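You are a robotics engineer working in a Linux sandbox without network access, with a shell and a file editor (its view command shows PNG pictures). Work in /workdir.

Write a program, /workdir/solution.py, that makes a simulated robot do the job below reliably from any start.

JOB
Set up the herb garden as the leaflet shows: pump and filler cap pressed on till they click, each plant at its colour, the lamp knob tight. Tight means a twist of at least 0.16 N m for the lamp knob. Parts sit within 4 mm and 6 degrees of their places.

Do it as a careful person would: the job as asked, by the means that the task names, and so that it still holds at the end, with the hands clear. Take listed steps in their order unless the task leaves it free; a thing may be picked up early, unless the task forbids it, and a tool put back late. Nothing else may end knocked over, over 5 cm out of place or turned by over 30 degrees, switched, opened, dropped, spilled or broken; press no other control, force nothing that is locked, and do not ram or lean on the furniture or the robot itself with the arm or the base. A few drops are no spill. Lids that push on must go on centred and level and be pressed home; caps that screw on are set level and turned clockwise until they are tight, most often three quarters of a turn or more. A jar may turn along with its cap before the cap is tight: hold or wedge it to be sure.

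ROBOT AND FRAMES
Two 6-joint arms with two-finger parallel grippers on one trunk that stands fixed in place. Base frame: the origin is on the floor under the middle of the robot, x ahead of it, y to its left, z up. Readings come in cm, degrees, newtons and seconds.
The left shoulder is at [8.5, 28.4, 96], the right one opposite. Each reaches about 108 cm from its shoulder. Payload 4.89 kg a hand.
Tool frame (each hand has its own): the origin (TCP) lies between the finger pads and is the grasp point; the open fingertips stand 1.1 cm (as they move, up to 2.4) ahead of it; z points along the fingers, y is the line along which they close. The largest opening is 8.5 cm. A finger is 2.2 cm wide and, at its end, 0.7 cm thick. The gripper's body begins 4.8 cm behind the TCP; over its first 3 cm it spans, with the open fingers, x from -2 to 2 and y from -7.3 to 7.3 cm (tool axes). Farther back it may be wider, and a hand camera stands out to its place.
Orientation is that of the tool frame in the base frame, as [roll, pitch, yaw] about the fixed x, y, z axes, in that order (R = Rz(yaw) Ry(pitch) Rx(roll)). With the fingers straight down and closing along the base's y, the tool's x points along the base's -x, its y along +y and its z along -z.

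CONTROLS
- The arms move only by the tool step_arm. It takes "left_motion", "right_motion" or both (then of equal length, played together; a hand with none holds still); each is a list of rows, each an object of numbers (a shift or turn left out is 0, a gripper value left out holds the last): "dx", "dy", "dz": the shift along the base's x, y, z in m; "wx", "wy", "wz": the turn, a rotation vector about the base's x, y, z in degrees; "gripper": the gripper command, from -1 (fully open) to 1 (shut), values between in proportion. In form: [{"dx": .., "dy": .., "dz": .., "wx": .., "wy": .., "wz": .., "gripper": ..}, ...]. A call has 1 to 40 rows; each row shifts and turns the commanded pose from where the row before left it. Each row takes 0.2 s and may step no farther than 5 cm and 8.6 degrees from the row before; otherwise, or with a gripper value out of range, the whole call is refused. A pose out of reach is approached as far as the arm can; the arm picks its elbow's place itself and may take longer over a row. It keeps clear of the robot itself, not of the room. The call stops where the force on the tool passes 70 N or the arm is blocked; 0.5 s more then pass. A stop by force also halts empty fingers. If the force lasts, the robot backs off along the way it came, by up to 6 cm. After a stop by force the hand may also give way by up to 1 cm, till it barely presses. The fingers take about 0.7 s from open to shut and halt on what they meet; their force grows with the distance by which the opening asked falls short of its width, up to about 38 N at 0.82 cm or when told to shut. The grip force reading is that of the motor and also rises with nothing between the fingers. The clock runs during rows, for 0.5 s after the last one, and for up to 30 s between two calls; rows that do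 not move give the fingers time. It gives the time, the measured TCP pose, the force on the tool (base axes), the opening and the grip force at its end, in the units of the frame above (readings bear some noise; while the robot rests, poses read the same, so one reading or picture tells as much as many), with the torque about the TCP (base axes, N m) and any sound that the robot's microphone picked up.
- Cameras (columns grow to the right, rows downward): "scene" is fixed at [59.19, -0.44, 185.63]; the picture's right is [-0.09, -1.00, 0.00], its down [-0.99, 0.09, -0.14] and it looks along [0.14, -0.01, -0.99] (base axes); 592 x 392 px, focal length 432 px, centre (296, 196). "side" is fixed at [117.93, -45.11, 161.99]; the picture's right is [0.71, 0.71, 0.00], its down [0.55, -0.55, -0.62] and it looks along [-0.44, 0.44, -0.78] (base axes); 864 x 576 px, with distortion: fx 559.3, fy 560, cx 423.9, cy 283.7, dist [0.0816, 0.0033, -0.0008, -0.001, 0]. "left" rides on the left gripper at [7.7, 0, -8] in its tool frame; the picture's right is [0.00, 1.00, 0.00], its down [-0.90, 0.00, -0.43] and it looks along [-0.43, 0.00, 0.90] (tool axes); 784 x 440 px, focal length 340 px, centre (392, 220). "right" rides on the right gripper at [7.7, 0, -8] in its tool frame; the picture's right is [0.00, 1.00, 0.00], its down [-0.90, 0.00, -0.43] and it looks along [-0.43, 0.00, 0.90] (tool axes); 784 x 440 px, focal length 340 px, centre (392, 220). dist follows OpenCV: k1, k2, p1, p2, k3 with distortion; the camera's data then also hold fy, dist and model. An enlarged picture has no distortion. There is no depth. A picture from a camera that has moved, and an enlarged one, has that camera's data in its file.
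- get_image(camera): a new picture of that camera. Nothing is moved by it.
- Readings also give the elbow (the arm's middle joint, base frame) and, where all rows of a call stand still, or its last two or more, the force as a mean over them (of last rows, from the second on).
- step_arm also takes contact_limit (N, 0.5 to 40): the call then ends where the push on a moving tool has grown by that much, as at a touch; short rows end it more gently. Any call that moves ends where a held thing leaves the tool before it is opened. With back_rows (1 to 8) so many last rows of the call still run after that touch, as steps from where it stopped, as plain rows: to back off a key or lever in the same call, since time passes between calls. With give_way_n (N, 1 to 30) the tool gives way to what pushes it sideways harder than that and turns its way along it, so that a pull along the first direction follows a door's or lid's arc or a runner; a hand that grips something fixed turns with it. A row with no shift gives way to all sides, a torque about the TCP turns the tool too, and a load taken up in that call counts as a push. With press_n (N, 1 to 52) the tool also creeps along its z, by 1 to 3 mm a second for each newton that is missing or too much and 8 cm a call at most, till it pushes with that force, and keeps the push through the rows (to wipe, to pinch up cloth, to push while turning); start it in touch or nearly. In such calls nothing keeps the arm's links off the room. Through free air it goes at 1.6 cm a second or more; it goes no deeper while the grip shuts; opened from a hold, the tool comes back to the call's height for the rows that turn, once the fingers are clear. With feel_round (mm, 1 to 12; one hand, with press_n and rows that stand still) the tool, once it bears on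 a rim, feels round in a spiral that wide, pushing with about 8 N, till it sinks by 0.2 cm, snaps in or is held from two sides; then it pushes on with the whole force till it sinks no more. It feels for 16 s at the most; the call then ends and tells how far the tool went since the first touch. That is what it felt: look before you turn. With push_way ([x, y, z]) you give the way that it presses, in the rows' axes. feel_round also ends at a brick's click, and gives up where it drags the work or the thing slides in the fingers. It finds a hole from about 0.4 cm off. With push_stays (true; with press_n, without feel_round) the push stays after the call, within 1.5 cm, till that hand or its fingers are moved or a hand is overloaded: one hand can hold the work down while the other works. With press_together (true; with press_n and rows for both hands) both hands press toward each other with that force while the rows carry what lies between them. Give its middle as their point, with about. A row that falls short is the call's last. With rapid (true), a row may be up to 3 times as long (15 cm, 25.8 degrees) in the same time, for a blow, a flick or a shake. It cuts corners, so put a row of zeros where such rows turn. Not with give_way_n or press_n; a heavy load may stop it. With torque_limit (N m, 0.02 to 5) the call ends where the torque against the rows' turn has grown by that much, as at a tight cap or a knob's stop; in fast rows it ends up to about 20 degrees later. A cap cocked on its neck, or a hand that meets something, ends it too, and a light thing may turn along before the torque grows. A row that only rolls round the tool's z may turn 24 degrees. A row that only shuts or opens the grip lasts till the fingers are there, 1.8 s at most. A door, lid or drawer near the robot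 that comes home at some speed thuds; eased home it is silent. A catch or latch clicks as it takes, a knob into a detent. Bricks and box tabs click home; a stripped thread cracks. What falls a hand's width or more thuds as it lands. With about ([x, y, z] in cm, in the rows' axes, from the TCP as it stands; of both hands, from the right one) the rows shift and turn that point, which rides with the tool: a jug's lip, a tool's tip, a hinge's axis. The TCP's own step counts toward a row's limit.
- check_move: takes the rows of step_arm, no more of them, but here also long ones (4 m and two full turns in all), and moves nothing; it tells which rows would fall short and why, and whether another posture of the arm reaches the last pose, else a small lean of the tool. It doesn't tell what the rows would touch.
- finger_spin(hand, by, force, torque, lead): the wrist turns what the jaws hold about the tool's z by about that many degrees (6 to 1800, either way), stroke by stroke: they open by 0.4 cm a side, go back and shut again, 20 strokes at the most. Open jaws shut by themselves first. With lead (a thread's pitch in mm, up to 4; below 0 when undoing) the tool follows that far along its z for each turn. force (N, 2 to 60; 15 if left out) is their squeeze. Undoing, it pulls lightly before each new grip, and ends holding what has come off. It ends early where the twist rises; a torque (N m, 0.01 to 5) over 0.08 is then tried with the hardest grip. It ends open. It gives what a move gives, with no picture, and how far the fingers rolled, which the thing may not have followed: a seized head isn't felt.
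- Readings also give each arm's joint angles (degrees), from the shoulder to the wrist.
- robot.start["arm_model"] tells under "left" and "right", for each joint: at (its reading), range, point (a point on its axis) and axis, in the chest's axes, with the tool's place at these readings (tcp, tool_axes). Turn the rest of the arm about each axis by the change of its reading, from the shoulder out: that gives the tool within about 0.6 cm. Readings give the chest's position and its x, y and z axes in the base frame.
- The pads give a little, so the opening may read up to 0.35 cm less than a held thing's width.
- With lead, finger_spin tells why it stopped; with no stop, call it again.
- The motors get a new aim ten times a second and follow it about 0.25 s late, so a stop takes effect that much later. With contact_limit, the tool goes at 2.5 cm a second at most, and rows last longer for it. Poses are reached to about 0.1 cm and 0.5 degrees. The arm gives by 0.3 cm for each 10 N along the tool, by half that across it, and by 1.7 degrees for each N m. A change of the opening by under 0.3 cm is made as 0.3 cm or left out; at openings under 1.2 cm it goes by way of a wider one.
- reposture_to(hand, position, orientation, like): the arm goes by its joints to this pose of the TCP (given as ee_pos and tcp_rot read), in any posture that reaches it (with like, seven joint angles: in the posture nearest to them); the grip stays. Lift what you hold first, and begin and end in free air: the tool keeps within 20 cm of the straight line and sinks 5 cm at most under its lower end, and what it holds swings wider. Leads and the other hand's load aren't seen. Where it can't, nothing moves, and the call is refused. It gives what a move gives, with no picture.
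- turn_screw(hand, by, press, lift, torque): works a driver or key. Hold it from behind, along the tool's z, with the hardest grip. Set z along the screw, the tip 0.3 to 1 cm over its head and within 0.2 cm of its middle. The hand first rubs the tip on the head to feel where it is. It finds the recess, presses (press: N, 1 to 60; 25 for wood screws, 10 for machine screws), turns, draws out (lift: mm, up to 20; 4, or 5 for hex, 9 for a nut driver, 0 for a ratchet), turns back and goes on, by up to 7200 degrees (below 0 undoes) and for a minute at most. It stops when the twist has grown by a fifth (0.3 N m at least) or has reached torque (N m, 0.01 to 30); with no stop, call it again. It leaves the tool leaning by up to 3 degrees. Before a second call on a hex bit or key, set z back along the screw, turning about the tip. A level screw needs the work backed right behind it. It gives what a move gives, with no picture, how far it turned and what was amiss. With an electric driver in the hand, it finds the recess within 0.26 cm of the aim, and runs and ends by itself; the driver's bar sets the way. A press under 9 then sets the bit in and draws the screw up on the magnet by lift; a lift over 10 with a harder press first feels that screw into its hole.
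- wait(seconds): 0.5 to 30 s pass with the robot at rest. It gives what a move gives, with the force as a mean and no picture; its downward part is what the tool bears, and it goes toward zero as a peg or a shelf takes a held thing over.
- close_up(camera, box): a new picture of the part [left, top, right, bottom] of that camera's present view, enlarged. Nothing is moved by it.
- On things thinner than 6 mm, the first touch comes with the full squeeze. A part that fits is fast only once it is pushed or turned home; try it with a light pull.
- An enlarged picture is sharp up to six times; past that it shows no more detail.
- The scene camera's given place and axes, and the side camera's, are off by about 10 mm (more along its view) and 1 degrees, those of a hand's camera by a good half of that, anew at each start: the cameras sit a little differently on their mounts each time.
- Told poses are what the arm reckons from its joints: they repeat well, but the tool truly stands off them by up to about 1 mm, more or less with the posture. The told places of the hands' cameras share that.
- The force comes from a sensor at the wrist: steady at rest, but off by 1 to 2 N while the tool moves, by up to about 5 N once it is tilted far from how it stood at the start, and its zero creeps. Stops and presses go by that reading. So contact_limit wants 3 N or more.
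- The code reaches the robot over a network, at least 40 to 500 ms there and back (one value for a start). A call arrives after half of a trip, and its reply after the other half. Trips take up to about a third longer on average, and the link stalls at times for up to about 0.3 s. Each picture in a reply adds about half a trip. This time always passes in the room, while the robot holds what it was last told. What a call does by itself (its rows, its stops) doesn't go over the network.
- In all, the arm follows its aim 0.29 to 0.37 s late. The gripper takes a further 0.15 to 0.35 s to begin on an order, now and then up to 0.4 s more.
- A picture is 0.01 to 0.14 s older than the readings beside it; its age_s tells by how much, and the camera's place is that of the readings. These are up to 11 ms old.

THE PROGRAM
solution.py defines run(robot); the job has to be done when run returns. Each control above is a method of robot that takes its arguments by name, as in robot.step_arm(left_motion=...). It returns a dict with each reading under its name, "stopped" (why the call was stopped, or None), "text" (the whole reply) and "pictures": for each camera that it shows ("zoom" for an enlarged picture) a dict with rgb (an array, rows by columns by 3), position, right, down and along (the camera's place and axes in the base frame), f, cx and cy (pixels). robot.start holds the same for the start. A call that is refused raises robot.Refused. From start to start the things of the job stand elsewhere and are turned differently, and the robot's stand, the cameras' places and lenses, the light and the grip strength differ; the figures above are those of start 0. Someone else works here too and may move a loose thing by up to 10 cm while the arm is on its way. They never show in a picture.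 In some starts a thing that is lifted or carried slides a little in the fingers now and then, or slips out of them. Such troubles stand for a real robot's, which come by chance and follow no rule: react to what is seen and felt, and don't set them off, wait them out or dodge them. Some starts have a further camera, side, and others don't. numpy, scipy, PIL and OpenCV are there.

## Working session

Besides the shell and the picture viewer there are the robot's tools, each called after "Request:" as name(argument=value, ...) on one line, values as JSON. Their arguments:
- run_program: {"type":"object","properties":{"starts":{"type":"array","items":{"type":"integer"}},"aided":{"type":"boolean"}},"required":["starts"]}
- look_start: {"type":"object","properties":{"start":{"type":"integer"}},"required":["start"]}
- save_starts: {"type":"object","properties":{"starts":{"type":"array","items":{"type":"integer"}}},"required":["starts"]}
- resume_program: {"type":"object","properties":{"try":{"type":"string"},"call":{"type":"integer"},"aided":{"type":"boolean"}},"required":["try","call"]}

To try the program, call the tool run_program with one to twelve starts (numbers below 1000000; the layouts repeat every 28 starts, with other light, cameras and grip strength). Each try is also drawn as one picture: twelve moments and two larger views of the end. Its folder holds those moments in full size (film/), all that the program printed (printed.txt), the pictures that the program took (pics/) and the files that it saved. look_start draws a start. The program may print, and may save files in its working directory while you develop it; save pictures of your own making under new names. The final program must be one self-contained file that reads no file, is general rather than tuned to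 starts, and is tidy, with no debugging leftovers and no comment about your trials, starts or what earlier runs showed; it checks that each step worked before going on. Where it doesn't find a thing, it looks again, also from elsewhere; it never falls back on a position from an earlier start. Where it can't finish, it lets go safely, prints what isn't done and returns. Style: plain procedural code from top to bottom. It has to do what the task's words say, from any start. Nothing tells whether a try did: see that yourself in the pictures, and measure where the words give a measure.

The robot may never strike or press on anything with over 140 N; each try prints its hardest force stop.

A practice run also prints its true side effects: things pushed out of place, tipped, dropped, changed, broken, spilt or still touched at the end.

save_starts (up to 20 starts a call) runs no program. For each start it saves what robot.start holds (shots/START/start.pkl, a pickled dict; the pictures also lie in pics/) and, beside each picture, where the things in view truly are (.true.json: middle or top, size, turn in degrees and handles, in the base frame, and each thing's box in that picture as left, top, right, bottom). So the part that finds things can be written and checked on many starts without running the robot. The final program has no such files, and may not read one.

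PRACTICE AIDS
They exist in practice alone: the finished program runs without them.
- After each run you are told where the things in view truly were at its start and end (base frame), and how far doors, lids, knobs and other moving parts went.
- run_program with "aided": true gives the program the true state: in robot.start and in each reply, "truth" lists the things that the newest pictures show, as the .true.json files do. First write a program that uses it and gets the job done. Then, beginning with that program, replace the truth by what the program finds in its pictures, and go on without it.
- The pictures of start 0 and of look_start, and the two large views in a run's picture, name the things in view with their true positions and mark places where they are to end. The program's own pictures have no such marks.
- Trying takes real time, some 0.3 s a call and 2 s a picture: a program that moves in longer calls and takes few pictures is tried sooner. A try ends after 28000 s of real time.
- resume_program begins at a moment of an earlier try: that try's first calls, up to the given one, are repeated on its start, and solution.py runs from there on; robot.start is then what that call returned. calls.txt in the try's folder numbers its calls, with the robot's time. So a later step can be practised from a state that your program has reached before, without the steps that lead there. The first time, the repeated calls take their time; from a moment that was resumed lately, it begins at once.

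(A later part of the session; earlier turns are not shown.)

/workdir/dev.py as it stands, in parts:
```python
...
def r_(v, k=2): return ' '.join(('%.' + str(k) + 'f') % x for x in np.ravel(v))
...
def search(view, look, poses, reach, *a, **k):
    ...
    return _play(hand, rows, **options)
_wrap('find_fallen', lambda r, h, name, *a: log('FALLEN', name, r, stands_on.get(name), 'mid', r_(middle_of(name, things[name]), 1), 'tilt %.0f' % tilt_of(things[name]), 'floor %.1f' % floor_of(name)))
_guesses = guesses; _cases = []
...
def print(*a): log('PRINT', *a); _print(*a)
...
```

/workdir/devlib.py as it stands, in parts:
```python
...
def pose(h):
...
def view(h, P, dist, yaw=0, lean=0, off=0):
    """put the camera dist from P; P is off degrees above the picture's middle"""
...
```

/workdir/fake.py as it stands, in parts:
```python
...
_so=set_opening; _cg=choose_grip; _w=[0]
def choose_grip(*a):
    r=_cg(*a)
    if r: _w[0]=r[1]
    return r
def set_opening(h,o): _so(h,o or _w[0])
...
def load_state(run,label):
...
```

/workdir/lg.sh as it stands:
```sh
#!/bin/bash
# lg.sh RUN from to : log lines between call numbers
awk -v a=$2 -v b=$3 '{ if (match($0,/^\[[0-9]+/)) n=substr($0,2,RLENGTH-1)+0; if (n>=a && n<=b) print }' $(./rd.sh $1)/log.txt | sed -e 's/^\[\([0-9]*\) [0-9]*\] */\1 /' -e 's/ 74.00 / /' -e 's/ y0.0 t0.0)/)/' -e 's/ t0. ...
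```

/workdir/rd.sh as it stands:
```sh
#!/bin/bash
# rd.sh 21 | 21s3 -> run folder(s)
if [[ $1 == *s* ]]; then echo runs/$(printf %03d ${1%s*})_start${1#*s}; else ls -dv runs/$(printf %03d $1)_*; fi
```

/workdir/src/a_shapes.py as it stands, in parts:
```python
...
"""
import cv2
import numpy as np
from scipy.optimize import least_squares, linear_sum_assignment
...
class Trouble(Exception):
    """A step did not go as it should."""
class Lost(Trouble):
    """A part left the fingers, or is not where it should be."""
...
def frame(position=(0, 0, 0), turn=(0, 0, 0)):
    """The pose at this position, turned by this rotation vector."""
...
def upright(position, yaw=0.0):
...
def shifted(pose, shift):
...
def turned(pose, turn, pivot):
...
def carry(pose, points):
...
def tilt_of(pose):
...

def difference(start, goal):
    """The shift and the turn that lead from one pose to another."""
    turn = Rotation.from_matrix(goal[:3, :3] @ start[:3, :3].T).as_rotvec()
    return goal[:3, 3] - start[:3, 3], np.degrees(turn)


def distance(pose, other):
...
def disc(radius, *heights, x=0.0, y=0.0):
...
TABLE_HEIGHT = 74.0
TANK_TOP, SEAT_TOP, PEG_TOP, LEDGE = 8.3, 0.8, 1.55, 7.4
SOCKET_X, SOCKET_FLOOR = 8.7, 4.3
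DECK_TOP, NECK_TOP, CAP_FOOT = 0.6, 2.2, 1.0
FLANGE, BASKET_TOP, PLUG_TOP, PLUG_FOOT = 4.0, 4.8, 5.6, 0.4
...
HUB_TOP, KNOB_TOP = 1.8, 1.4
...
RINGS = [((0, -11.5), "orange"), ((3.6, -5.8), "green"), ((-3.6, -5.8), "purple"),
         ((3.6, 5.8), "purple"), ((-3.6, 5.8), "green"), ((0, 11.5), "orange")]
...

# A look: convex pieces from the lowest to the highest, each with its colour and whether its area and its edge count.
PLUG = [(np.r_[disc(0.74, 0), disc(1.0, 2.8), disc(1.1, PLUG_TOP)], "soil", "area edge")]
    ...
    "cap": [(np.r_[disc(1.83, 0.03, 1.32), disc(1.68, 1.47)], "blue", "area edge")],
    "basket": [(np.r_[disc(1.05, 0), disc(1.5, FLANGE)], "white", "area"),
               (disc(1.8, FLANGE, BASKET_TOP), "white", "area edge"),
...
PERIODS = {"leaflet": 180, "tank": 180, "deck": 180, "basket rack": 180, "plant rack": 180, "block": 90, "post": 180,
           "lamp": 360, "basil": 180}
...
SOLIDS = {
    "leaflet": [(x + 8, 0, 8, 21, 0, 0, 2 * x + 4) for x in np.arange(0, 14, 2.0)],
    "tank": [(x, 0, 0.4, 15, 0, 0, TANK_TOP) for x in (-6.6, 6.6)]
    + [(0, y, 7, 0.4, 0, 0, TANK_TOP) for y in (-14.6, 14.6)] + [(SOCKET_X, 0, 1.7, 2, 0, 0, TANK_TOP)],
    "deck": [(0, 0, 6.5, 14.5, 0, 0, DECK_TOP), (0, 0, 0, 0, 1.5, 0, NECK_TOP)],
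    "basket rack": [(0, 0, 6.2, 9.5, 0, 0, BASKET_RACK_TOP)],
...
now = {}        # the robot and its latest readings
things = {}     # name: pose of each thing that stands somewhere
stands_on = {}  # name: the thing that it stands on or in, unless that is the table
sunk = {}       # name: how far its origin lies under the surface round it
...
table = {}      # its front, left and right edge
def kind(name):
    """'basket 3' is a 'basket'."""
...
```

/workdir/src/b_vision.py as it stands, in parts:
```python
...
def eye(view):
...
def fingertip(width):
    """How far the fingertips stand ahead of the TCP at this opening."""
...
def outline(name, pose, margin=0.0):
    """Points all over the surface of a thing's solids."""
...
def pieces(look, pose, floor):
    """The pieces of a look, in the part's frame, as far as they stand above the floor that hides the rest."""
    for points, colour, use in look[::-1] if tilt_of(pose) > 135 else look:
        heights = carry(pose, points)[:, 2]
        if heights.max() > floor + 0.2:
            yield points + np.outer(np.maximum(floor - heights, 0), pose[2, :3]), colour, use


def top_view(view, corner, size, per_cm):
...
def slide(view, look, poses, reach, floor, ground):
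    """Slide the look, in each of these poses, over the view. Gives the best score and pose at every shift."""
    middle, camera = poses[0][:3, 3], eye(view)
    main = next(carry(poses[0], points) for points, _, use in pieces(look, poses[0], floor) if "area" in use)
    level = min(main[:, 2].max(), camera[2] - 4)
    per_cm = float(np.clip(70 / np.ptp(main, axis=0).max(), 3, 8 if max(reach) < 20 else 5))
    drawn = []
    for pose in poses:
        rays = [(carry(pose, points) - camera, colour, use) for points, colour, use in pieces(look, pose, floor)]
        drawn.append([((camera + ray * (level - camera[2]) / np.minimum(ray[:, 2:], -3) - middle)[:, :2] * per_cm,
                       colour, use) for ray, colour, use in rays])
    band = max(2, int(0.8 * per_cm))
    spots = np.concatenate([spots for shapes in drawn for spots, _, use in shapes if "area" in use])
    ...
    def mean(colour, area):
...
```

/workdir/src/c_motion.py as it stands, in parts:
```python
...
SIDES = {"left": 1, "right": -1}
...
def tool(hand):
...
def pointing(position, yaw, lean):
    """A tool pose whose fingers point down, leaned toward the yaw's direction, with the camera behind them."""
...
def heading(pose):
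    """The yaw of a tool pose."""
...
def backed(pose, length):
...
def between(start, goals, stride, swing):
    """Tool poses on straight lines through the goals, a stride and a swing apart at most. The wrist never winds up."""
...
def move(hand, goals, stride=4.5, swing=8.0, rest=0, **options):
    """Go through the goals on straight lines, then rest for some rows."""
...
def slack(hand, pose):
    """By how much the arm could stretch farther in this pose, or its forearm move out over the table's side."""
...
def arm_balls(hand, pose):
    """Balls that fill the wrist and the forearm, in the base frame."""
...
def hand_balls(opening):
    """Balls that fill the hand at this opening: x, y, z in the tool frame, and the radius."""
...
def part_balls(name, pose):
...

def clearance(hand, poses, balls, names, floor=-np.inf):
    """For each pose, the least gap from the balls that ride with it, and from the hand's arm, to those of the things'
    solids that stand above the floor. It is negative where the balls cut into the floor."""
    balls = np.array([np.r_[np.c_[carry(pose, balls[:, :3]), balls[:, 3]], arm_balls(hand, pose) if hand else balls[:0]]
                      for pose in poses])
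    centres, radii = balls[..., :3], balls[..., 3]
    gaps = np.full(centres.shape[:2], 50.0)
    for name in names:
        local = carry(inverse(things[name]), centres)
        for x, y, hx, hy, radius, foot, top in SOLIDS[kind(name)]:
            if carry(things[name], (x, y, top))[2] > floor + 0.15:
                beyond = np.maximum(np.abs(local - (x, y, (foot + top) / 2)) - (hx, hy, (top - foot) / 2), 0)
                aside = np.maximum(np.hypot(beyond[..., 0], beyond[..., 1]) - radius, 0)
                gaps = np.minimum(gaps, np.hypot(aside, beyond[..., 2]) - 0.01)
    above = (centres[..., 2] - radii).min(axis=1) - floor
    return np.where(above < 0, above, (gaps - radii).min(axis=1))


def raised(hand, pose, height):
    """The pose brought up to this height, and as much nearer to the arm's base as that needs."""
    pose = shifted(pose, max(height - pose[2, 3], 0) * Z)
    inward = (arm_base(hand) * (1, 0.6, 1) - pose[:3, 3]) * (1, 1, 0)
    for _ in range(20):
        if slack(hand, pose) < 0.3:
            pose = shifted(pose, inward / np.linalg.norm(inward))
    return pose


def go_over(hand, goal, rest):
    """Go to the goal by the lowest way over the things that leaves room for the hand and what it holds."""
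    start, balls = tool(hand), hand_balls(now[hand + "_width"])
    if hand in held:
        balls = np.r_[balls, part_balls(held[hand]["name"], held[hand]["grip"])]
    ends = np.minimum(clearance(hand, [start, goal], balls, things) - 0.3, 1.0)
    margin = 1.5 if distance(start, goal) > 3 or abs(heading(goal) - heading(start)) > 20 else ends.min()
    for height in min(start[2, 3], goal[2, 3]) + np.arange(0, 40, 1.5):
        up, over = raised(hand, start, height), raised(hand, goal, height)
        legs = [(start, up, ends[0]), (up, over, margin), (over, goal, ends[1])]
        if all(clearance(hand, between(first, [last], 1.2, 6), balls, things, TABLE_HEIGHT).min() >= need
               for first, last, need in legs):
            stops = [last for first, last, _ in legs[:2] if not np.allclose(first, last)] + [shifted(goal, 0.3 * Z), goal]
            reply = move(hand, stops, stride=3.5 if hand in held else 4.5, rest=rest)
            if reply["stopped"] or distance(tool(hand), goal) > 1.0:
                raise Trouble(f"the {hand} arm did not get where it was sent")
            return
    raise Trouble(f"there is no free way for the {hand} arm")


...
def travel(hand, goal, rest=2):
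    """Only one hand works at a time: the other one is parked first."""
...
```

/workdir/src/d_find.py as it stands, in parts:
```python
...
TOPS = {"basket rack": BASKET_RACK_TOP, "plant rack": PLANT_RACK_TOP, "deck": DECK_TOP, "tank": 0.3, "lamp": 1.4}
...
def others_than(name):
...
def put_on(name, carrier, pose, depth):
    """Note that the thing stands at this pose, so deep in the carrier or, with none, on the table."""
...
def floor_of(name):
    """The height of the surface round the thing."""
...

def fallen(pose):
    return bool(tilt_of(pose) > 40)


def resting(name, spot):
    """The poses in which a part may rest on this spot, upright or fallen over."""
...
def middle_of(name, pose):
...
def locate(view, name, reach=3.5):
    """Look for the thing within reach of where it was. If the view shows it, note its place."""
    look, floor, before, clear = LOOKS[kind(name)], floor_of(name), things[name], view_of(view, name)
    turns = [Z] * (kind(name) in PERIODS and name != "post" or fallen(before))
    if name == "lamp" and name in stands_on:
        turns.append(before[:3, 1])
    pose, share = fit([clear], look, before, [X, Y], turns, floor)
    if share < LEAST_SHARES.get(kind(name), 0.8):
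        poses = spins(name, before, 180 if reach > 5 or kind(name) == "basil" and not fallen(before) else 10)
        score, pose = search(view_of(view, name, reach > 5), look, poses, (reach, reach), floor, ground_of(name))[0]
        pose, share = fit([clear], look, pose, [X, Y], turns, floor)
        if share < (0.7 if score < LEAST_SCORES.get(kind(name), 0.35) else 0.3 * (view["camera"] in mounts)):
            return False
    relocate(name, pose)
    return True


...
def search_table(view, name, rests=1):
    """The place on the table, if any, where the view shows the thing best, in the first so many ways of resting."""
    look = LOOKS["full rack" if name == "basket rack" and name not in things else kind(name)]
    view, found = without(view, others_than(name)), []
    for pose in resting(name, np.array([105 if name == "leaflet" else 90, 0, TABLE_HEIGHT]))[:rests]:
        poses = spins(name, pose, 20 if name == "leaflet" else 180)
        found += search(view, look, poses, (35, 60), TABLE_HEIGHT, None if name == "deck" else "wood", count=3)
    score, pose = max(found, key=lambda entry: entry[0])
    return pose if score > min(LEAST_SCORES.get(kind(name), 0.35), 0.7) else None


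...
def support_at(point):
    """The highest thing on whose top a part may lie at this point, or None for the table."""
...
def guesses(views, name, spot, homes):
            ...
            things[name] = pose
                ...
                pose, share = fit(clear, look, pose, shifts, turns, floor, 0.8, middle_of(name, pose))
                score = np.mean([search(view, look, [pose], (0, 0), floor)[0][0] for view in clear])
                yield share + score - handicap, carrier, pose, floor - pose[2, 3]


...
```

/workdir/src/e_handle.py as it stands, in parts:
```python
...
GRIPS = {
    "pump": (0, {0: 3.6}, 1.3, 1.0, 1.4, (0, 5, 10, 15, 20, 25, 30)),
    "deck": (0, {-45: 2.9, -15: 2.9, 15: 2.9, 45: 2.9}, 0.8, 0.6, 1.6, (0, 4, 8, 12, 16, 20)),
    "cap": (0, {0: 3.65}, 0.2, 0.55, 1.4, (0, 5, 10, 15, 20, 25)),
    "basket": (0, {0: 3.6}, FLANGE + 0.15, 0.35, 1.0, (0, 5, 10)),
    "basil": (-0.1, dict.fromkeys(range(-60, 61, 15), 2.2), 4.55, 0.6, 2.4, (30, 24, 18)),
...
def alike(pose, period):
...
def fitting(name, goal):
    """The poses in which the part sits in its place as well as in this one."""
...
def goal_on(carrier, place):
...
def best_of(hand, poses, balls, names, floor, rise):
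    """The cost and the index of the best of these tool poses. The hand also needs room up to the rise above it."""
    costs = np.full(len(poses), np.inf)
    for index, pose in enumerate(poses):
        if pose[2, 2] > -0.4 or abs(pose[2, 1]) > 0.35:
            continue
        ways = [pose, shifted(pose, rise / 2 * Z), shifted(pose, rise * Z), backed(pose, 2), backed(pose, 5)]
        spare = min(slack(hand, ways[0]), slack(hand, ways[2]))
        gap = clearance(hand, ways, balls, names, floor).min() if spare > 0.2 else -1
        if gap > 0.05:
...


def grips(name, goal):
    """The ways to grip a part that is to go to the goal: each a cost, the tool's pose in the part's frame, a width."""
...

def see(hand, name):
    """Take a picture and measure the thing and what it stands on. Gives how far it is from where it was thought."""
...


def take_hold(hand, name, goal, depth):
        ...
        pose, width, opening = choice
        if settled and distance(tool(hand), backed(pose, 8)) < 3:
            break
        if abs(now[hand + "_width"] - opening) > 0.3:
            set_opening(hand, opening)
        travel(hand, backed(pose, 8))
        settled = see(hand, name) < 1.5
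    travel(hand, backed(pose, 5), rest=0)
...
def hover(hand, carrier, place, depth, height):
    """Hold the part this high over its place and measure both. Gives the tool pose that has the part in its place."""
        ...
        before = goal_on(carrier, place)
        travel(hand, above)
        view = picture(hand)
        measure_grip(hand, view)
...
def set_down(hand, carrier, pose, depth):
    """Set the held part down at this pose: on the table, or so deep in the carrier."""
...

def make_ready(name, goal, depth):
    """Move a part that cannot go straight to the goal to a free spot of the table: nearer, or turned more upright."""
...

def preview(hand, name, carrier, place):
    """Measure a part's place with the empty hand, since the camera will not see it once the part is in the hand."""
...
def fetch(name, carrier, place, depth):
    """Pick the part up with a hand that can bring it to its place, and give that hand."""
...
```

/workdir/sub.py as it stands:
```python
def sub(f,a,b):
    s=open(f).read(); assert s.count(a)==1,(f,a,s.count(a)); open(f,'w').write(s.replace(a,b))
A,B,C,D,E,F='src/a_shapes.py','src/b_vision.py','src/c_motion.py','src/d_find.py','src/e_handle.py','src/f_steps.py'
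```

```bash
cd /workdir && python3 - <<'EOF'
from sub import *
sub(C,'''    start, balls = tool(hand), hand_balls(now[hand + "_width"])
''','''    start, balls, stride = tool(hand), hand_balls(now[hand + "_width"]), 3.5 if hand in held else 4.5
''')
sub(C,'''        up, over = raised(hand, start, height), raised(hand, goal, height)
        legs = [(start, up, ends[0]), (up, over, margin), (over, goal, ends[1])]
        if all(clearance(hand, between(first, [last], 1.2, 6), balls, things, TABLE_HEIGHT).min() >= need
               for first, last, need in legs):
            stops = [last for first, last, _ in legs[:2] if not np.allclose(first, last)] + [shifted(goal, 0.3 * Z), goal]
            reply = move(hand, stops, stride=3.5 if hand in held else 4.5, rest=rest)
''','''        across = between(raised(hand, start, height), [raised(hand, goal, height)], stride - 0.1, 7.9)
        across = [raised(hand, pose, 0) for pose in across]
        legs = [(start, across[:1], ends[0]), (across[0], across[1:], margin), (across[-1], [goal], ends[1])]
        if all(clearance(hand, between(first, onward, 1.2, 6), balls, things, TABLE_HEIGHT).min() >= need
               for first, onward, need in legs):
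            stops = [pose for before, pose in zip([start] + across, across) if not np.allclose(before, pose)]
            reply = move(hand, stops + [shifted(goal, 0.3 * Z), goal], stride, rest=rest)
''')
sub(A,'''(np.r_[disc(1.05, 0), disc(1.5, FLANGE)], "white", "area"),''','''(np.r_[disc(1.05, 0), disc(1.5, FLANGE)], "white", "area side"),''')
sub(A,'''# A look: convex pieces from the lowest to the highest, each with its colour and whether its area and its edge count.''','''# A look: convex pieces from the lowest to the highest, each with its colour and with what counts in a picture: its
# area, its edge, or its edge only while it lies on its side.''')
sub(B,'''        if heights.max() > floor + 0.2:
            yield points + np.outer(np.maximum(floor - heights, 0), pose[2, :3]), colour, use
''','''        if heights.max() > floor + 0.2:
            points = points + np.outer(np.maximum(floor - heights, 0), pose[2, :3])
            yield points, colour, use.replace("side", "edge" * fallen(pose))
''')
sub(D,'''def fallen(pose):
    return bool(tilt_of(pose) > 40)


''','')
sub(A,'''def difference(start, goal):''','''def fallen(pose):
    return bool(tilt_of(pose) > 40)


def difference(start, goal):''')
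sub(B,'''    main = next(carry(poses[0], points) for points, _, use in pieces(look, poses[0], floor) if "area" in use)
''','''    main = next(carry(poses[0], points) for points, _, use in pieces(look, poses[0], floor) if "area" in use)
''')
sub(D,'''                score = np.mean([search(view, look, [pose], (0, 0), floor)[0][0] for view in clear])
                yield share + score - handicap, carrier, pose, floor - pose[2, 3]
''','''                if -1 < outline(name, pose)[:, 2].min() - floor + max(depth, 0) * at_home < 1.5 + max(depth, 0) * at_home:
                    score = np.mean([search(view, look, [pose], (0, 0), floor)[0][0] for view in clear])
                    yield share + score - handicap, carrier, pose, floor - pose[2, 3]
''')
sub(D,'''key=lambda entry: entry[0])
    put_on(name, *place)''','''key=lambda entry: entry[0], default=(0, *homes[0]))
    put_on(name, *place)''')
sub(D,'''else 0.3 * (view["camera"] in mounts)):''','''else 0.3 * (view["camera"] in mounts and not fallen(pose))):''')
EOF
cat > t12.py <<'EOF'
exec(open('fake.py').read())
rng=np.random.default_rng(int(sys.argv[3]) if len(sys.argv)>3 else 0)
which=sys.argv[1]; N=int(sys.argv[2])
def job(which):
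    if which=='basket':
        n=rng.integers(1,7); return (5 if n==1 else f'basket {n-1}'),f'basket {n}','deck',frame((*RINGS[n-1][0],DECK_TOP-FLANGE)),FLANGE,6
    if which=='plant':
        L=[('basil 1',3),('basil 2',4),('rosemary 1',2),('rosemary 2',5),('seed plug 1',1),('seed plug 2',6)]; k=rng.integers(6)
        return (6 if k==0 else L[k-1][0]),L[k][0],f'basket {L[k][1]}',frame(PLUG_FOOT*Z),4.4,5.9
    if which=='dome':
        k=rng.integers(2); return (7,'dome 1')[k],f'dome {k+1}','deck',frame((*RINGS[5*k][0],DECK_TOP)),0,4
    return {'pump':(1,'pump','tank',frame(SEAT_TOP*Z),0,9.5),'cap':(4,'cap','deck',frame(CAP_FOOT*Z),0,3.5),'post':(8,'post','tank',frame((SOCKET_X,0,SOCKET_FLOOR)),4,6),'knob':(10,'knob','lamp',frame(HUB_TOP*Z),0,5)}[which]
res=[]
while len(res)<N:
    run=rng.choice(['23s0','23s6','23s7','23s8','23s10']); label,name,carrier,place,depth,height=job(which); load_state(run,label)
    a,b=things[name][:3,3],goal_on(carrier,place)[:3,3]; spot=a+(b-a)*rng.random()+rng.normal(0,3,3)
    things.pop(name); stands_on.pop(name,None); sup=support_at(spot); spot[2]=things[sup][2,3]+TOPS[sup] if sup else 74
    rests=resting(name,spot)[1:]; pose=rests[rng.integers(len(rests))]; pose=turned(pose,rng.uniform(0,360)*Z,spot); pose=shifted(pose,(spot-middle_of(name,pose))*(1,1,0))
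    if spot[0]<table['front']+2 or clearance(None,[np.eye(4)],part_balls(name,shifted(pose,.3*Z)),things)[0]<0: continue
    put_on(name,sup,pose,spot[2]-pose[2,3]); t=time.time(); picks=[0]
    _pu=pick_up
    def pick_up(*a): picks[0]+=1; _pu(*a)
    try: h=fetch(name,carrier,place,depth); hover(h,carrier,place,depth,height); r='ok%d'%picks[0]
    except Trouble as e: r='FAIL%d '%picks[0]+str(e)[:40]
    pick_up=_pu
    ms=min([t[2] for t in trace]+[9]); res.append(r[:2])
    if r[:2]!='ok' or ms<-.3: print(run,name,sup,np.round(spot,0),'tilt %.0f'%tilt_of(pose),r,'slack',ms,'%.0fs'%(time.time()-t),flush=True)
    else: print(r+'(%.0fs)'%(time.time()-t),end=' ',flush=True)
print('\n',which,res.count('ok'),'of',N)
EOF
(timeout 550 python3 t12.py basket 20 > p1.txt 2>&1 &  timeout 550 python3 t12.py plant 20 > p2.txt 2>&1; wait); cat p1.txt p2.txt
```

```text
23s10 basket 4 basket rack [78. 27. 78.] tilt 180 ok3 slack -2.4 192s
ok2(3s) 23s10 rosemary 2 basket rack [79. 25. 78.] tilt 88 ok2 slack -3.1 3s
23s6 rosemary 1 deck [76. -0. 82.] tilt 88 FAIL0 no hand can bring the rosemary 1 to its  slack 9 71s
23s10 rosemary 2 None [81. 16. 74.] tilt 88 FAIL0 no hand can bring the rosemary 2 to its  slack 9 67s
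23s0 seed plug 2 plant rack [93. 35. 77.] tilt 88 ok2 slack -2.3 6s
ok3(26s) 23s10 rosemary 1 None [86. 15. 74.] tilt 88 ok3 slack -0.6 21s
ok2(7s) ok2(3s) ok3(13s) ok3(11s) 23s8 rosemary 2 None [71. 21. 74.] tilt 88 FAIL0 no hand can bring the rosemary 2 to its  slack 9 53s
23s6 basil 1 None [79. 39. 74.] tilt 85 FAIL0 no hand can bring the basil 1 to its pla slack 9 38s
ok3(38s) 23s6 seed plug 2 plant rack [85. 30. 77.] tilt 88 ok2 slack -1.8 6s
ok3(51s) ok2(3s) 23s10 rosemary 2 plant rack [85. 27. 77.] tilt 88 ok2 slack -2.1 6s
ok2(6s) ok3(15s) 
 plant 16 of 20
```

```bash
cd /workdir && python3 - <<'EOF'
from sub import *
s=open(C).read()
i=s.index('def clearance('); j=s.index('def raised(')
s=s[:i]+'''def clearance(hand, poses, balls, names, floor=-np.inf):
    """For each pose, the least gap from the balls that ride with it, and from the hand's arm, to those of the things'
    solids that stand above the floor. It is negative where the balls cut into the floor."""
    balls = np.array([np.r_[np.c_[carry(pose, balls[:, :3]), balls[:, 3]], arm_balls(hand, pose) if hand else balls[:0]]
                      for pose in poses])
    centres, radii = balls[..., :3], balls[..., 3]
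    gaps = np.full(centres.shape[:2], 50.0)
    for name in names:
        local = (centres - things[name][:3, 3]) @ things[name][:3, :3]
        for x, y, hx, hy, radius, foot, top in SOLIDS[kind(name)]:
            if things[name][2] @ (x, y, top, 1) > floor + 0.15:
                beyond = np.maximum(np.abs(local - (x, y, (foot + top) / 2)) - (hx, hy, (top - foot) / 2), 0)
                aside = np.maximum(np.hypot(beyond[..., 0], beyond[..., 1]) - radius, 0)
                gaps = np.minimum(gaps, np.hypot(aside, beyond[..., 2]) - 0.01)
    above = (centres[..., 2] - radii).min(axis=1) - floor
    return np.where(above < 0, above, (gaps - radii).min(axis=1))


'''+s[j:]
open(C,'w').write(s)
s=open(E).read()
i=s.index('def choose_grip('); j=s.index('def see(')
s=s[:i]+'''def picks(hand, name, goal):
    """The grips with which the hand can take the part where it is: each a cost, grip, tool pose and width."""
    found, others = [], others_than(name)
    starts = alike(things[name], 45 if kind(name) == "basil" and fallen(things[name]) else PERIODS.get(kind(name), 15))
    for cost, grip, width in grips(name, goal):
        poses, balls = [pose @ grip for pose in starts], hand_balls(width + GRIPS[kind(name)][4])
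        more, index = best_of(hand, poses, balls, others, floor_of(name), max(sunk.get(name, 0), 0) + 1.5)
        if more < np.inf:
            found.append((cost + more, grip, poses[index], width))
    return sorted(found, key=lambda entry: entry[0])


def choose_grip(hand, name, goal, depth, options=None):
    """The best of the picks, if any, with which the hand can bring the part to the goal: tool pose, width, opening."""
    best, least = None, np.inf
    for cost, grip, pose, width in picks(hand, name, goal) if options is None else options:
        if cost + 1 < least:
            opening, places = width + GRIPS[kind(name)][4], [place @ grip for place in fitting(name, goal)]
            cost += best_of(hand, places, hand_balls(opening), others_than(name), goal[2, 3] + depth, max(depth, 0) + 2)[0]
            if cost < least:
                best, least = (pose, width, opening), cost
    return best


def hands_for(name):
    """Both hands, first the one on the part's side."""
    return sorted(SIDES, key=lambda hand: -SIDES[hand] * things[name][1, 3])


def choose_hand(name, goal, depth):
    """A hand, if any, that can take the part and bring it to the goal."""
    return next((hand for hand in hands_for(name) if choose_grip(hand, name, goal, depth)), None)


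'''+s[j:]
i=s.index('def make_ready('); j=s.index('def preview(')
s=s[:i]+'''def push_clear(name):
    """Push a part that lies too near other things for a grip along the table into the open, with shut fingers."""
    middle, others, options = middle_of(name, things[name]) * (1, 1, 0), others_than(name), []
    body = outline(name, things[name]) - middle
    for way in disc(1, 0)[::2]:
        line = [middle + (TABLE_HEIGHT + 0.5) * Z + way * step for step in np.arange((body @ way).min() - 2, 8)]
        room = clearance(None, [frame(point + way * 3) for point in line], np.array([(0, 0, 0.5, 0)]), others)
        for hand, yaw, lean in itertools.product(hands_for(name), range(-120, 121, 15), (0, 20, 40)):
            poses = [backed(pointing(point + 0.02 * lean * Z, yaw, lean), fingertip(0)) for point in line]
            if room.min() > 0.8 and line[-1][0] > table["front"] + 8 and min(slack(hand, pose) for pose in poses) > 1:
                gap = clearance(hand, poses + [backed(poses[0], 8)], hand_balls(0), others).min()
                options += [(min(room[-1], 9) + 4 * min(gap, 1) - lean / 20, hand, poses)] * bool(gap > 0.2)
    if name in stands_on or not options:
        raise Trouble(f"there is no room to grip the {name}")
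    _, hand, poses = max(options, key=lambda option: option[0])
    set_opening(hand, 0)
    travel(hand, backed(poses[0], 8))
    move(hand, [poses[0], poses[-1]], stride=0.5, contact_limit=5)
    move(hand, [backed(tool(hand), 8)], stride=1.5)
    things[name] = shifted(things[name], (poses[-1] - poses[3])[:3, 3])
    raise Lost("it was pushed into the open")


def make_ready(name, goal, depth):
    """Move a part that cannot go straight to the goal to a free spot of the table: nearer, or turned more upright."""
    start = (stands_on.get(name), things[name], sunk.get(name, 0))
    options = {hand: picks(hand, name, upright(TABLE_HEIGHT * Z)) for hand in hands_for(name)}
    spots = [upright((x, y, TABLE_HEIGHT)) for x in np.arange(table["front"] + 5, 95, 4) for y in np.arange(-36, 37, 4)]
    gaps = clearance(None, spots, np.array([(0, 0, 1, 0)]), others_than(name))
    costs = [60 / np.clip(gap, 0.1, 12) + np.hypot(spot[0, 3] - 65, spot[1, 3]) / 10 for spot, gap in zip(spots, gaps)]
    spots = [spots[index] for index in np.argsort(costs)[:30]]
    ways = [(spot, goal, depth) for spot in spots if name != "post"]
    if fallen(things[name]):
        ways += [(turned(pose, yaw * Z, middle_of(name, pose)), *((goal, depth) if name == "post" else (spot, 0)))
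                 for spot in spots[:12] for pose in resting(name, spot[:3, 3]) if 40 < tilt_of(pose) < 140
                 for yaw in range(0, 360, 45)]
    for pose, onward, onward_depth in ways:
        low = TABLE_HEIGHT - pose[2, 3]
        hand = next((hand for hand in options if choose_grip(hand, name, pose, low, options[hand])), None)
        put_on(name, None, pose, low)
        leads_on = hand and choose_hand(name, onward, onward_depth)
        put_on(name, *start)
        if leads_on:
            pick_up(hand, name, pose, low)
            return set_down(hand, None, pose, low)
    push_clear(name)


'''+s[j:]
open(E,'w').write(s)
sub(A,'import cv2\n','import itertools\n\nimport cv2\n')
sub(E,'''    costs = np.full(len(poses), np.inf)
    for index, pose in enumerate(poses):
        if pose[2, 2] > -0.4 or abs(pose[2, 1]) > 0.35:
            continue
''','''    costs = np.full(len(poses), np.inf)
    for index, pose in enumerate(poses):
        if pose[2, 2] > -0.4 or abs(pose[2, 1]) > 0.35 or abs(heading(pose)) > 140:
            continue
''')
s=open('t12.py').read()
s=s.replace("    except Trouble as e:","    except Lost as e: r='okP'\n    except Trouble as e:").replace("'slack',ms,","'slack',ms,[t for t in trace if t[2]<-.3][:1],")
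open('t12.py','w').write(s)
EOF
(timeout 550 python3 t12.py basket 20 > p1.txt 2>&1 &  timeout 550 python3 t12.py plant 20 > p2.txt 2>&1; wait); cat p1.txt p2.txt | sed 's/np.float64//g'
```

```text
Traceback (most recent call last):
  File "/workdir/t12.py", line 23, in <module>
    try: h=fetch(name,carrier,place,depth); hover(h,carrier,place,depth,height); r='ok%d'%picks[0]
           ~~~~~^^^^^^^^^^^^^^^^^^^^^^^^^^
  File "<string>", line 1242, in fetch
  File "<string>", line 1047, in choose_hand
  File "<string>", line 1047, in <genexpr>
  File "<string>", line 17, in choose_grip
  File "<string>", line 1031, in choose_grip
TypeError: 'list' object is not callable
Traceback (most recent call last):
  File "/workdir/t12.py", line 23, in <module>
    try: h=fetch(name,carrier,place,depth); hover(h,carrier,place,depth,height); r='ok%d'%picks[0]
           ~~~~~^^^^^^^^^^^^^^^^^^^^^^^^^^
  File "<string>", line 1242, in fetch
  File "<string>", line 1047, in choose_hand
  File "<string>", line 1047, in <genexpr>
  File "<string>", line 17, in choose_grip
  File "<string>", line 1031, in choose_grip
TypeError: 'list' object is not callable
```

```bash
cd /workdir && sed -i 's/picks\[0\]/npk[0]/g; s/picks=\[0\]/npk=[0]/' t12.py && (timeout 550 python3 t12.py basket 20 > p1.txt 2>&1 &  timeout 550 python3 t12.py plant 20 > p2.txt 2>&1; wait); cat p1.txt p2.txt | sed 's/np.float64//g'
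```

```text
23s10 basket 4 basket rack [78. 27. 78.] tilt 180 ok3 slack -2.4 [('l', 28, (-2.4), [77.0, 36.0, 86.0], 98, 60)] 18s
okP(11s) okP(15s) ok3(11s) ok3(11s) ok2(7s) 23s10 basket 2 None [78. 23. 74.] tilt 79 FAIL0 there is no room to grip the basket 2 slack 9 [] 5s
okP(14s) ok3(13s) ok3(10s) ok3(10s) 23s6 basket 2 None [72. 17. 74.] tilt 180 ok3 slack -5.4 [('l', 16, (-5.4), [80.0, 21.0, 82.0], 26, 60)] 12s
okP(10s) ok3(15s) ok3(10s) ok3(11s) ok3(15s) ok3(14s) ok3(17s) ok3(17s) 
 basket 19 of 20
ok2(3s) 23s10 rosemary 2 basket rack [79. 25. 78.] tilt 88 ok2 slack -3.1 [('l', 14, (-3.1), [84.0, 28.0, 87.0], 30, 43)] 3s
23s6 rosemary 1 deck [76. -0. 82.] tilt 88 FAIL0 there is no room to grip the rosemary 1 slack 9 [] 10s
okP(10s) 23s0 seed plug 2 plant rack [93. 35. 77.] tilt 88 ok2 slack -2.3 [('l', 24, (-2.3), [93.0, 42.0, 87.0], -109, 31)] 5s
ok3(8s) 23s10 rosemary 1 None [86. 15. 74.] tilt 88 ok3 slack -0.6 [('l', 16, (-0.6), [88.0, 15.0, 85.0], -18, 13)] 6s
ok2(6s) ok2(3s) ok3(4s) ok3(4s) okP(5s) 23s6 basil 1 None [79. 39. 74.] tilt 85 FAIL0 there is no room to grip the basil 1 slack 9 [] 3s
ok3(7s) 23s6 seed plug 2 plant rack [85. 30. 77.] tilt 88 ok2 slack -1.8 [('l', 24, (-1.8), [88.0, 25.0, 87.0], 124, 28)] 2s
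ok3(6s) ok2(3s) 23s10 rosemary 2 plant rack [85. 27. 77.] tilt 88 ok2 slack -2.1 [('l', 25, (-2.1), [87.0, 25.0, 87.0], 131, 28)] 4s
ok2(3s) ok3(4s) 
 plant 18 of 20
```

```bash
cd /workdir && python3 - <<'EOF'
from sub import *
sub(E,'''        spare = min(slack(hand, ways[0]), slack(hand, ways[2]))
''','''        spare = min(slack(hand, way) for way in (pose, ways[2], shifted(pose, pose[:3, 2] * (-6, -6, 0))))
''')
sub(E,'''        if settled and distance(tool(hand), backed(pose, 8)) < 3:
''','''        above = raised(hand, backed(pose, 8), 0)
        if settled and distance(tool(hand), above) < 3:
''')
sub(E,'''        travel(hand, backed(pose, 8))
''','''        travel(hand, above)
''')
EOF
python3 build.py dev from=25s11:5 last=8 drop=basket_4:.6,basket_6:.9,basil_1:.3,basil_2:.6,rosemary_1:.45,rosemary_2:.8,seed_plug_1:.7,seed_plug_2:.2,dome_1:.4,dome_2:.7
```

```text
resume runs/025_start11 call 131
```

Request:
resume_program(try="025_start11", call=131, aided=true)

```text
start 11: the program ran to its end; ended at 1790 s after 487 calls; force stops 0; side effects: none; picture: runs/027_start11/film.png
truly, at the start (base frame, cm): garden tank middle [87.8, 1.8, 78.1], turned -88.0 degrees; planting deck middle [68.5, 2.2, 75.1], turned -91.0 degrees; grow basket middle [74.3, 40.8, 76.9], turned -113.0 degrees; purple basil seedling middle [96.4, 41.8, 78.8], turned -70.0 degrees; grow basket middle [72.0, 35.1, 76.9], turned -113.0 degrees; purple basil seedling middle [94.9, 28.1, 78.8], turned -20.0 degrees; grow basket middle [69.6, 29.3, 76.9], turned -113.0 degrees; rosemary seedling middle [100.7, 30.2, 79.9], turned 30.0 degrees; grow basket middle [80.1, 38.4, 76.9], turned -113.0 degrees; rosemary seedling middle [92.8, 33.9, 79.9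], turned 80.0 degrees; grow basket middle [77.7, 32.7, 76.9], turned -113.0 degrees; seed plug middle [90.6, 39.7, 77.2], turned 130.0 degrees; grow basket middle [75.3, 27.0, 76.9], turned -113.0 degrees; seed plug middle [98.6, 36.0, 77.2], turned -180.0 degrees; clear dome middle [93.4, -17.8, 75.8], turned -96.0 degrees; clear dome middle [90.7, -24.9, 75.8], turned -112.0 degrees
truly, at the end (base frame, cm): garden tank middle [71.8, 2.5, 78.1], turned -90.0 degrees; planting deck middle [70.0, 2.6, 82.5], turned -90.0 degrees; grow basket middle [66.5, 8.3, 80.5], turned -123.0 degrees; purple basil seedling middle [80.7, 19.6, 75.1], turned 8.0 degrees; grow basket middle [66.5, -3.3, 80.5], turned -136.0 degrees; purple basil seedling middle [66.4, -3.3, 82.8], turned -178.0 degrees; grow basket middle [70.1, -9.0, 80.5], turned -51.0 degrees; rosemary seedling middle [70.2, -9.0, 83.9], turned 31.0 degrees; grow basket middle [69.9, 14.1, 80.5], turned 89.0 degrees; rosemary seedling middle [66.4, 8.3, 83.9], turned -3.0 degrees; grow basket middle [73.7, 8.3, 80.5], turned -138.0 degrees; seed plug middle [84.1, 7.5, 75.0], turned -133.0 degrees; grow basket middle [73.6, -3.2, 80.5], turned -149.0 degrees; seed plug middle [70.0, 14.0, 81.2], turned -151.0 degrees; clear dome middle [94.1, -27.4, 75.8], turned -99.0 degrees; clear dome middle [90.3, -25.3, 75.8], turned -116.0 degrees
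basket 4: dropped for practice
basket 6: dropped for practice
basil 1: dropped for practice
basil 2: dropped for practice
basil 2: there is no room or reach to set the basil 2 in its place
basil 2: there is no room or reach to set the basil 2 in its place
basil 2: there is no room or reach to set the basil 2 in its place
basil 2: there is no room or reach to set the basil 2 in its place
basil 2: there is no room or reach to set the basil 2 in its place
basil 2: there is no room or reach to set the basil 2 in its place
basil 2: there is no room or reach to set the basil 2 in its place
rosemary 1: dropped for practice
rosemary 1: the left hand has no room or reach to grip the rosemary 1
rosemary 1: there is no room to grip the rosemary 1
rosemary 1: there is no room to grip the rosemary 1
rosemary 1: there is no room to grip the rosemary 1
rosemary 1: there is no room to grip the rosemary 1
rosemary 1: there is no room to grip the rosemary 1
rosemary 1: there is no room to grip the rosemary 1
rosemary 2: dropped for practice
seed plug 1: dropped for practice
seed plug 2: dropped for practice
dome 1: dropped for practice

    try: r = sorted(_guesses(views, name, spot, homes), key=lambda e: -e[0])
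             ~~~~~~^^^^^^^^^^^^^^^^^^^^^^^^^^^^^^^^^^^^^^^^^^^^^^^^^^^^^^^^^
RuntimeError: generator raised StopIteration
```

```bash
cd /workdir && ./sm.sh 27
```

```text
== runs/027_start11
bask1@147 h0.63 q.92 o0.1; . . 
  180 DROP basket 4 row 6 of 14 
  181 PRINT basket 4: dropped for practice 
  190 GUESS 20s 1.78 basket rack 76.3 24.8 81.2 t0 | 1.78 basket rack 76.3 24.8 81.2 t0 | 1.78 basket rack 76.3 24.8 81.2 t0 . . 
  223 DROP basket 6 row 12 of 17 
  224 PRINT basket 6: dropped for practice 
  229 TRUTH grow basket [71.6, 21.4, 75.4] 156.0 tilt 81 
  233 GUESS 13s 1.70 None 71.6 21.7 75.5 t79 | 1.68 None 71.6 21.7 75.5 t79 | 1.68 None 71.6 21.7 75.5 t79 bask6@261 h-0.01,0.13 q.52 o0.5; 
  267 DROP basil 1 row 5 of 20 
  268 PRINT basil 1: dropped for practice 
  273 TRUTH purple basil seedling [82.8, 24.5, 75.1] 54.0 tilt 85 
  277 GUESS 63s 1.32 None 82.5 24.6 75.2 t85 | 1.31 None 82.5 24.6 75.2 t85 | 1.31 None 82.5 24.6 75.2 t85 basi1@308 h0.24,0.09 q.56 o0.3; 
  314 DROP basil 2 row 10 of 20 
  315 . 12 l 80.03 18.75 94.87 y-21.... 12 l 80.03 18.75 94.87 y-21.5 l18.4 F -0.5 -0.2 -0.8 M -0.01 -0.07 0.03 w 3.12  heard: thud
  
  315 PRINT basil 2: dropped for practice 
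  320 TRUTH purple basil seedling [81.2, 20.0, 75.1] 12.0 tilt 85 
  324 GUESS 58s 1.21 None 81.2 19.7 75.2 t85 | 1.21 None 81.2 19.7 75.2 t85 | 1.09 None 81.1 19.7 75.3 t80 
  351 TRUTH purple basil seedling [97.0, 7.7, 77.7] 175.0 tilt 85 
  351 PRINT basil 2: there is no room or reach to set the basil 2 in its place 
  354 TRUTH purple basil seedling [81.2, 20.0, 77.8] 11.0 tilt 82 
  384 PRINT basil 2: there is no room or reach to set the basil 2 in its place 
  435 PRINT gave up basil 2 
  443 TRUTH purple basil seedling [80.7, 19.6, 75.1] 8.0 tilt 85 
  447 DROP rosemary 1 row 7 of 19 
  448 . 9 l 85.71 12.11 91.85 y-4.5 ... 9 l 85.71 12.11 91.85 y-4.5 l12.1 F -0.5 -0.3 -1.3 M 0.00 -0.08 0.01 w 3.05  heard: thud
  
  448 PRINT rosemary 1: dropped for practice 
  453 TRUTH rosemary seedling [91.9, 13.2, 75.1] -6.0 tilt 90 
  457 GUESS 21s 1.14 None 92.0 18.3 75.1 t88 | 0.79 None 72.3 22.4 75.1 t88 | 0.75 None 76.8 20.7 75.1 t88 
  460 MOVED rosemary 1 92.3 12.9 -> 80.9 25.9
  
  460 MOVED rosemary 1 80.9 25.9 -> 67.6 24.7
  
  460 PRINT rosemary 1: the left hand has no room or reach to grip the rosemary 1 
  461 PRINT rosemary 1: there is no room to grip the rosemary 1 
  466 PRINT gave up rosemary 1 
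  472 DROP rosemary 2 row 11 of 17 
  473 PRINT rosemary 2: dropped for practice 
  478 TRUTH rosemary seedling [70.6, 9.6, 83.1] -34.0 tilt 90 
  482 GUESS 11s 1.62 deck 70.5 9.6 83.1 t88 | 1.62 deck 70.5 9.6 83.1 t88 | 1.44 deck 70.4 9.6 83.2 t87 
  485 MOVED basil 2 79.8 23.8 -> 92.9 12.8
  
  485 MOVED rosemary 1 76.5 22.1 -> 89.6 11.0
  
  497 MOVED rosemary 1 89.6 11.0 -> 92.3 12.6
  rose2@509 h-0.09,-0.08,0.01,-0.09,-0.00,0.13 q.50 o0.3; 
  511 MOVED rosemary 1 92.3 12.6 -> 91.1 10.7
  
  515 DROP seed plug 1 row 13 of 22 
  516 . 15 l 74.01 -0.02 91.71 y1.2 ... 15 l 74.01 -0.02 91.71 y1.2 l0.4 F -1.1 -0.2 -0.7 M 0.02 -0.10 0.01 w 3.15  heard: thud
  
  516 PRINT seed plug 1: dropped for practice 
  521 TRUTH seed plug [84.1, 7.5, 75.0] -133.0 tilt 85 
  525 GUESS 10s 0.50 None 81.2 8.6 75.0 t88 | 0.44 plant rack 82.8 4.0 77.2 t0 | 0.43 basket 1 85.0 12.9 81.2 t0 
  533 GUESS 8s 0.55 None 59.0 43.2 75.0 t88 | 0.45 None 59.0 32.1 75.0 t88 | 0.33 plant rack 59.0 33.4 77.2 t0 
  541 GUESS 9s 1.35 None 92.2 15.7 75.0 t88 | 1.14 None 92.2 15.7 75.0 t89 | 0.74 None 101.6 25.3 75.0 t88 
  544 MOVED rosemary 1 79.6 26.0 -> 78.8 6.8
  seed1@568 h0.12,-0.01 q.41 o0.3; 
  574 DROP seed plug 2 row 2 of 17 
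  575 PRINT seed plug 2: dropped for practice 
  584 GUESS 14s 1.48 plant rack 98.5 36.0 77.2 t0 | 1.44 plant rack 98.5 36.0 77.2 t0 | 1.44 plant rack 98.5 36.0 77.2 t0 seed2@600 h1.71 q.77 o0.5; 
  608 DROP dome 1 row 4 of 15 
  609 . 6 r 84.62 -14.60 87.98 y9.4 ... 6 r 84.62 -14.60 87.98 y9.4 l0.1 F -1.0 -0.2 -2.1 M 0.06 -0.12 0.00 w 5.08  heard: thud
  
  609 PRINT dome 1: dropped for practice 
  614 TRUTH clear dome [94.1, -27.4, 75.8] -99.0 tilt 180 
  !! RuntimeError: generator raised StopIteration 
  ===== end call 618 t 1790.0 real 931
```

```bash
cd /workdir && ./lg.sh 27s11 325 362 120 | grep  "HOLD\|lower\|grip\|fit basil\|PRINT" | head -24;  ./lg.sh 27s11 483 509 120 | grep  "HOLD\|lower\|grip\|PRINT"; python3 show.py 27s11 332 351 455 480 521 523 cols=2 scale=.75
```

```text
327 fit basil  (80.03 24.14 74.80 y19.4 t85.0) q0.85 d -0.01 0.07 0.00
327 fit basil  (81.35 23.12 74.80 y5.3 t85.0) q0.19 d 0.15 -0.32 0.00
327 fit basil  (80.03 24.14 74.80 y19.4 t85.0) q0.85 d -0.01 0.07 0.00
327 fit basil  (81.35 23.12 74.80 y5.3 t85.0) q0.19 d 0.15 -0.32 0.00
327 fit basil  (80.03 24.14 74.80 y19.4 t85.0) q0.85 d -0.01 0.07 0.00
327 fit basil  (81.35 23.12 74.80 y5.3 t85.0) q0.19 d 0.15 -0.32 0.00
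327 fit basil  (80.03 24.14 74.80 y19.4 t85.0) q0.85 d -0.01 0.07 0.00
327 fit basil  (81.35 23.12 74.80 y5.3 t85.0) q0.19 d 0.15 -0.32 0.00
329 fit basil  (80.01 24.08 74.80 y19.4 t85.0) q0.95 d -0.03 0.01 0.00
329 fit basil s0.37 (80.01 24.08 74.80 y19.4 t85.0) q0.95 d 0.10 0.00 0.00
331 fit basil  (80.02 24.15 74.80 y19.3 t85.0) q0.87 d 0.01 0.07 0.00
331 fit basil  (81.35 23.12 74.80 y2.3 t85.0) q0.30 d 0.19 -0.34 0.00
331 fit basil  (80.02 24.15 74.80 y19.3 t85.0) q0.87 d 0.01 0.07 0.00
331 fit basil  (81.35 23.12 74.80 y2.3 t85.0) q0.30 d 0.19 -0.34 0.00
331 fit basil  (80.02 24.15 74.80 y19.3 t85.0) q0.87 d 0.01 0.07 0.00
331 fit basil  (81.35 23.12 74.80 y2.3 t85.0) q0.30 d 0.19 -0.34 0.00
331 fit basil  (80.02 24.15 74.80 y19.3 t85.0) q0.87 d 0.01 0.07 0.00
331 fit basil  (81.35 23.12 74.80 y2.3 t85.0) q0.30 d 0.19 -0.34 0.00
333 fit basil  (80.03 24.06 74.80 y19.4 t85.0) q0.95 d 0.02 -0.02 0.00
333 fit basil s0.42 (80.03 24.06 74.80 y19.4 t85.0) q0.95 d -0.10 0.11 0.00
335 fit basil  (80.03 24.14 74.80 y19.3 t85.0) q0.84 d -0.01 0.08 0.00
335 fit basil  (81.06 23.16 74.80 y8.4 t85.0) q0.17 d -0.13 -0.41 0.00
335 fit basil  (80.03 24.14 74.80 y19.3 t85.0) q0.84 d -0.01 0.08 0.00
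335 fit basil  (81.08 23.17 74.80 y7.0 t85.0) q0.23 d 0.02 -0.39 0.00
488 HOLD rosemary 2 70.13 9.78 85.03 y56 l31 slack 26.4 w 2.2
491 grip -3.81 -0.08 4.65 part (92.52 3.86 76.55 y89.9 t0.1)
493 lower: high by -0.00
500 HOLD rosemary 2 92.02 4.16 81.13 y0 l12 slack 2.6 w 2.2
503 grip 1.01 -0.08 6.98 part (66.70 8.19 84.45 y0.1 t3.7)
506 lower: high by 0.13Traceback (most recent call last):
  File "/workdir/show.py", line 25, in <module>
    p=load(run)[int(j)]; v=restore(p); im=overlay(v,[] if 'plain' in o else [d for d in p['drawn'] if d[0] in LOOKS],k,'plain' not in o)
      ~~~~~~~~~^^^^^^^^
KeyError: 332
```

```bash
cd /workdir && ./lg.sh 27s11 345 353 150 | grep -v "fit \(deck\|tank\|plant\|basket\|cap\)" | cut -c1-140 | tail -14; python3 show.py 27s11 327 351 455 480 521 523 cols=2 scale=.75
```

```text
345 fit basil s0.36 (80.04 24.08 74.80 y19.5 t85.0) q0.93 d 0.13 -0.00 0.00
346 . 13 l 80.98 20.25 82.43 y-75.3 l5.2 F -0.7 -1.3 0.0 M 0.18 -0.09 0.04 w 4.65  
347 . 19 l 81.18 19.93 77.52 y-75.7 l4.8 F 0.0 -0.8 0.2 M 0.10 0.01 0.01 w 4.65 {'contact_limit': 7} 
348 . 1 l 81.23 19.94 77.57 y-75.7 l5.0 F -0.4 -0.8 1.2 M 0.08 -0.06 0.02 w 2.05  
348 HOLD basil 2 81.23 19.94 77.54 y-76 l5 slack 15.1 w 2.05
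349 . 2 l 81.18 19.96 78.67 y-75.7 l5.0 F -0.5 -0.4 -0.8 M 0.04 -0.04 0.01 w 2.05  
350 . 28 l 96.33 7.75 80.04 y88.8 l15.5 F -1.1 -0.2 -0.3 M -0.01 -0.13 0.00 w 2.05  
351 TRUTH purple basil seedling [97.0, 7.7, 77.7] 175.0 tilt 85
351 fit basil  (97.03 3.30 77.37 y17.2 t85.3) q0.73 d 0.10 -0.13 0.00
351 fit basil  (97.01 3.32 77.44 y31.5 t87.9) q0.93 d -0.02 0.02 0.07
351 grip 4.63 -0.10 2.30 part (97.01 3.32 77.44 y31.5 t87.9)
351 PRINT basil 2: there is no room or reach to set the basil 2 in its place
352 . 3 l 96.38 7.72 83.03 y88.7 l15.5 F -0.9 -1.2 -1.4 M 0.14 -0.17 0.02 w 2.05  
353 . 29 l 80.99 19.97 80.25 y-75.1 l8.5 F -0.6 -0.8 0.3 M 0.10 -0.05 0.04 w 2.05  
```

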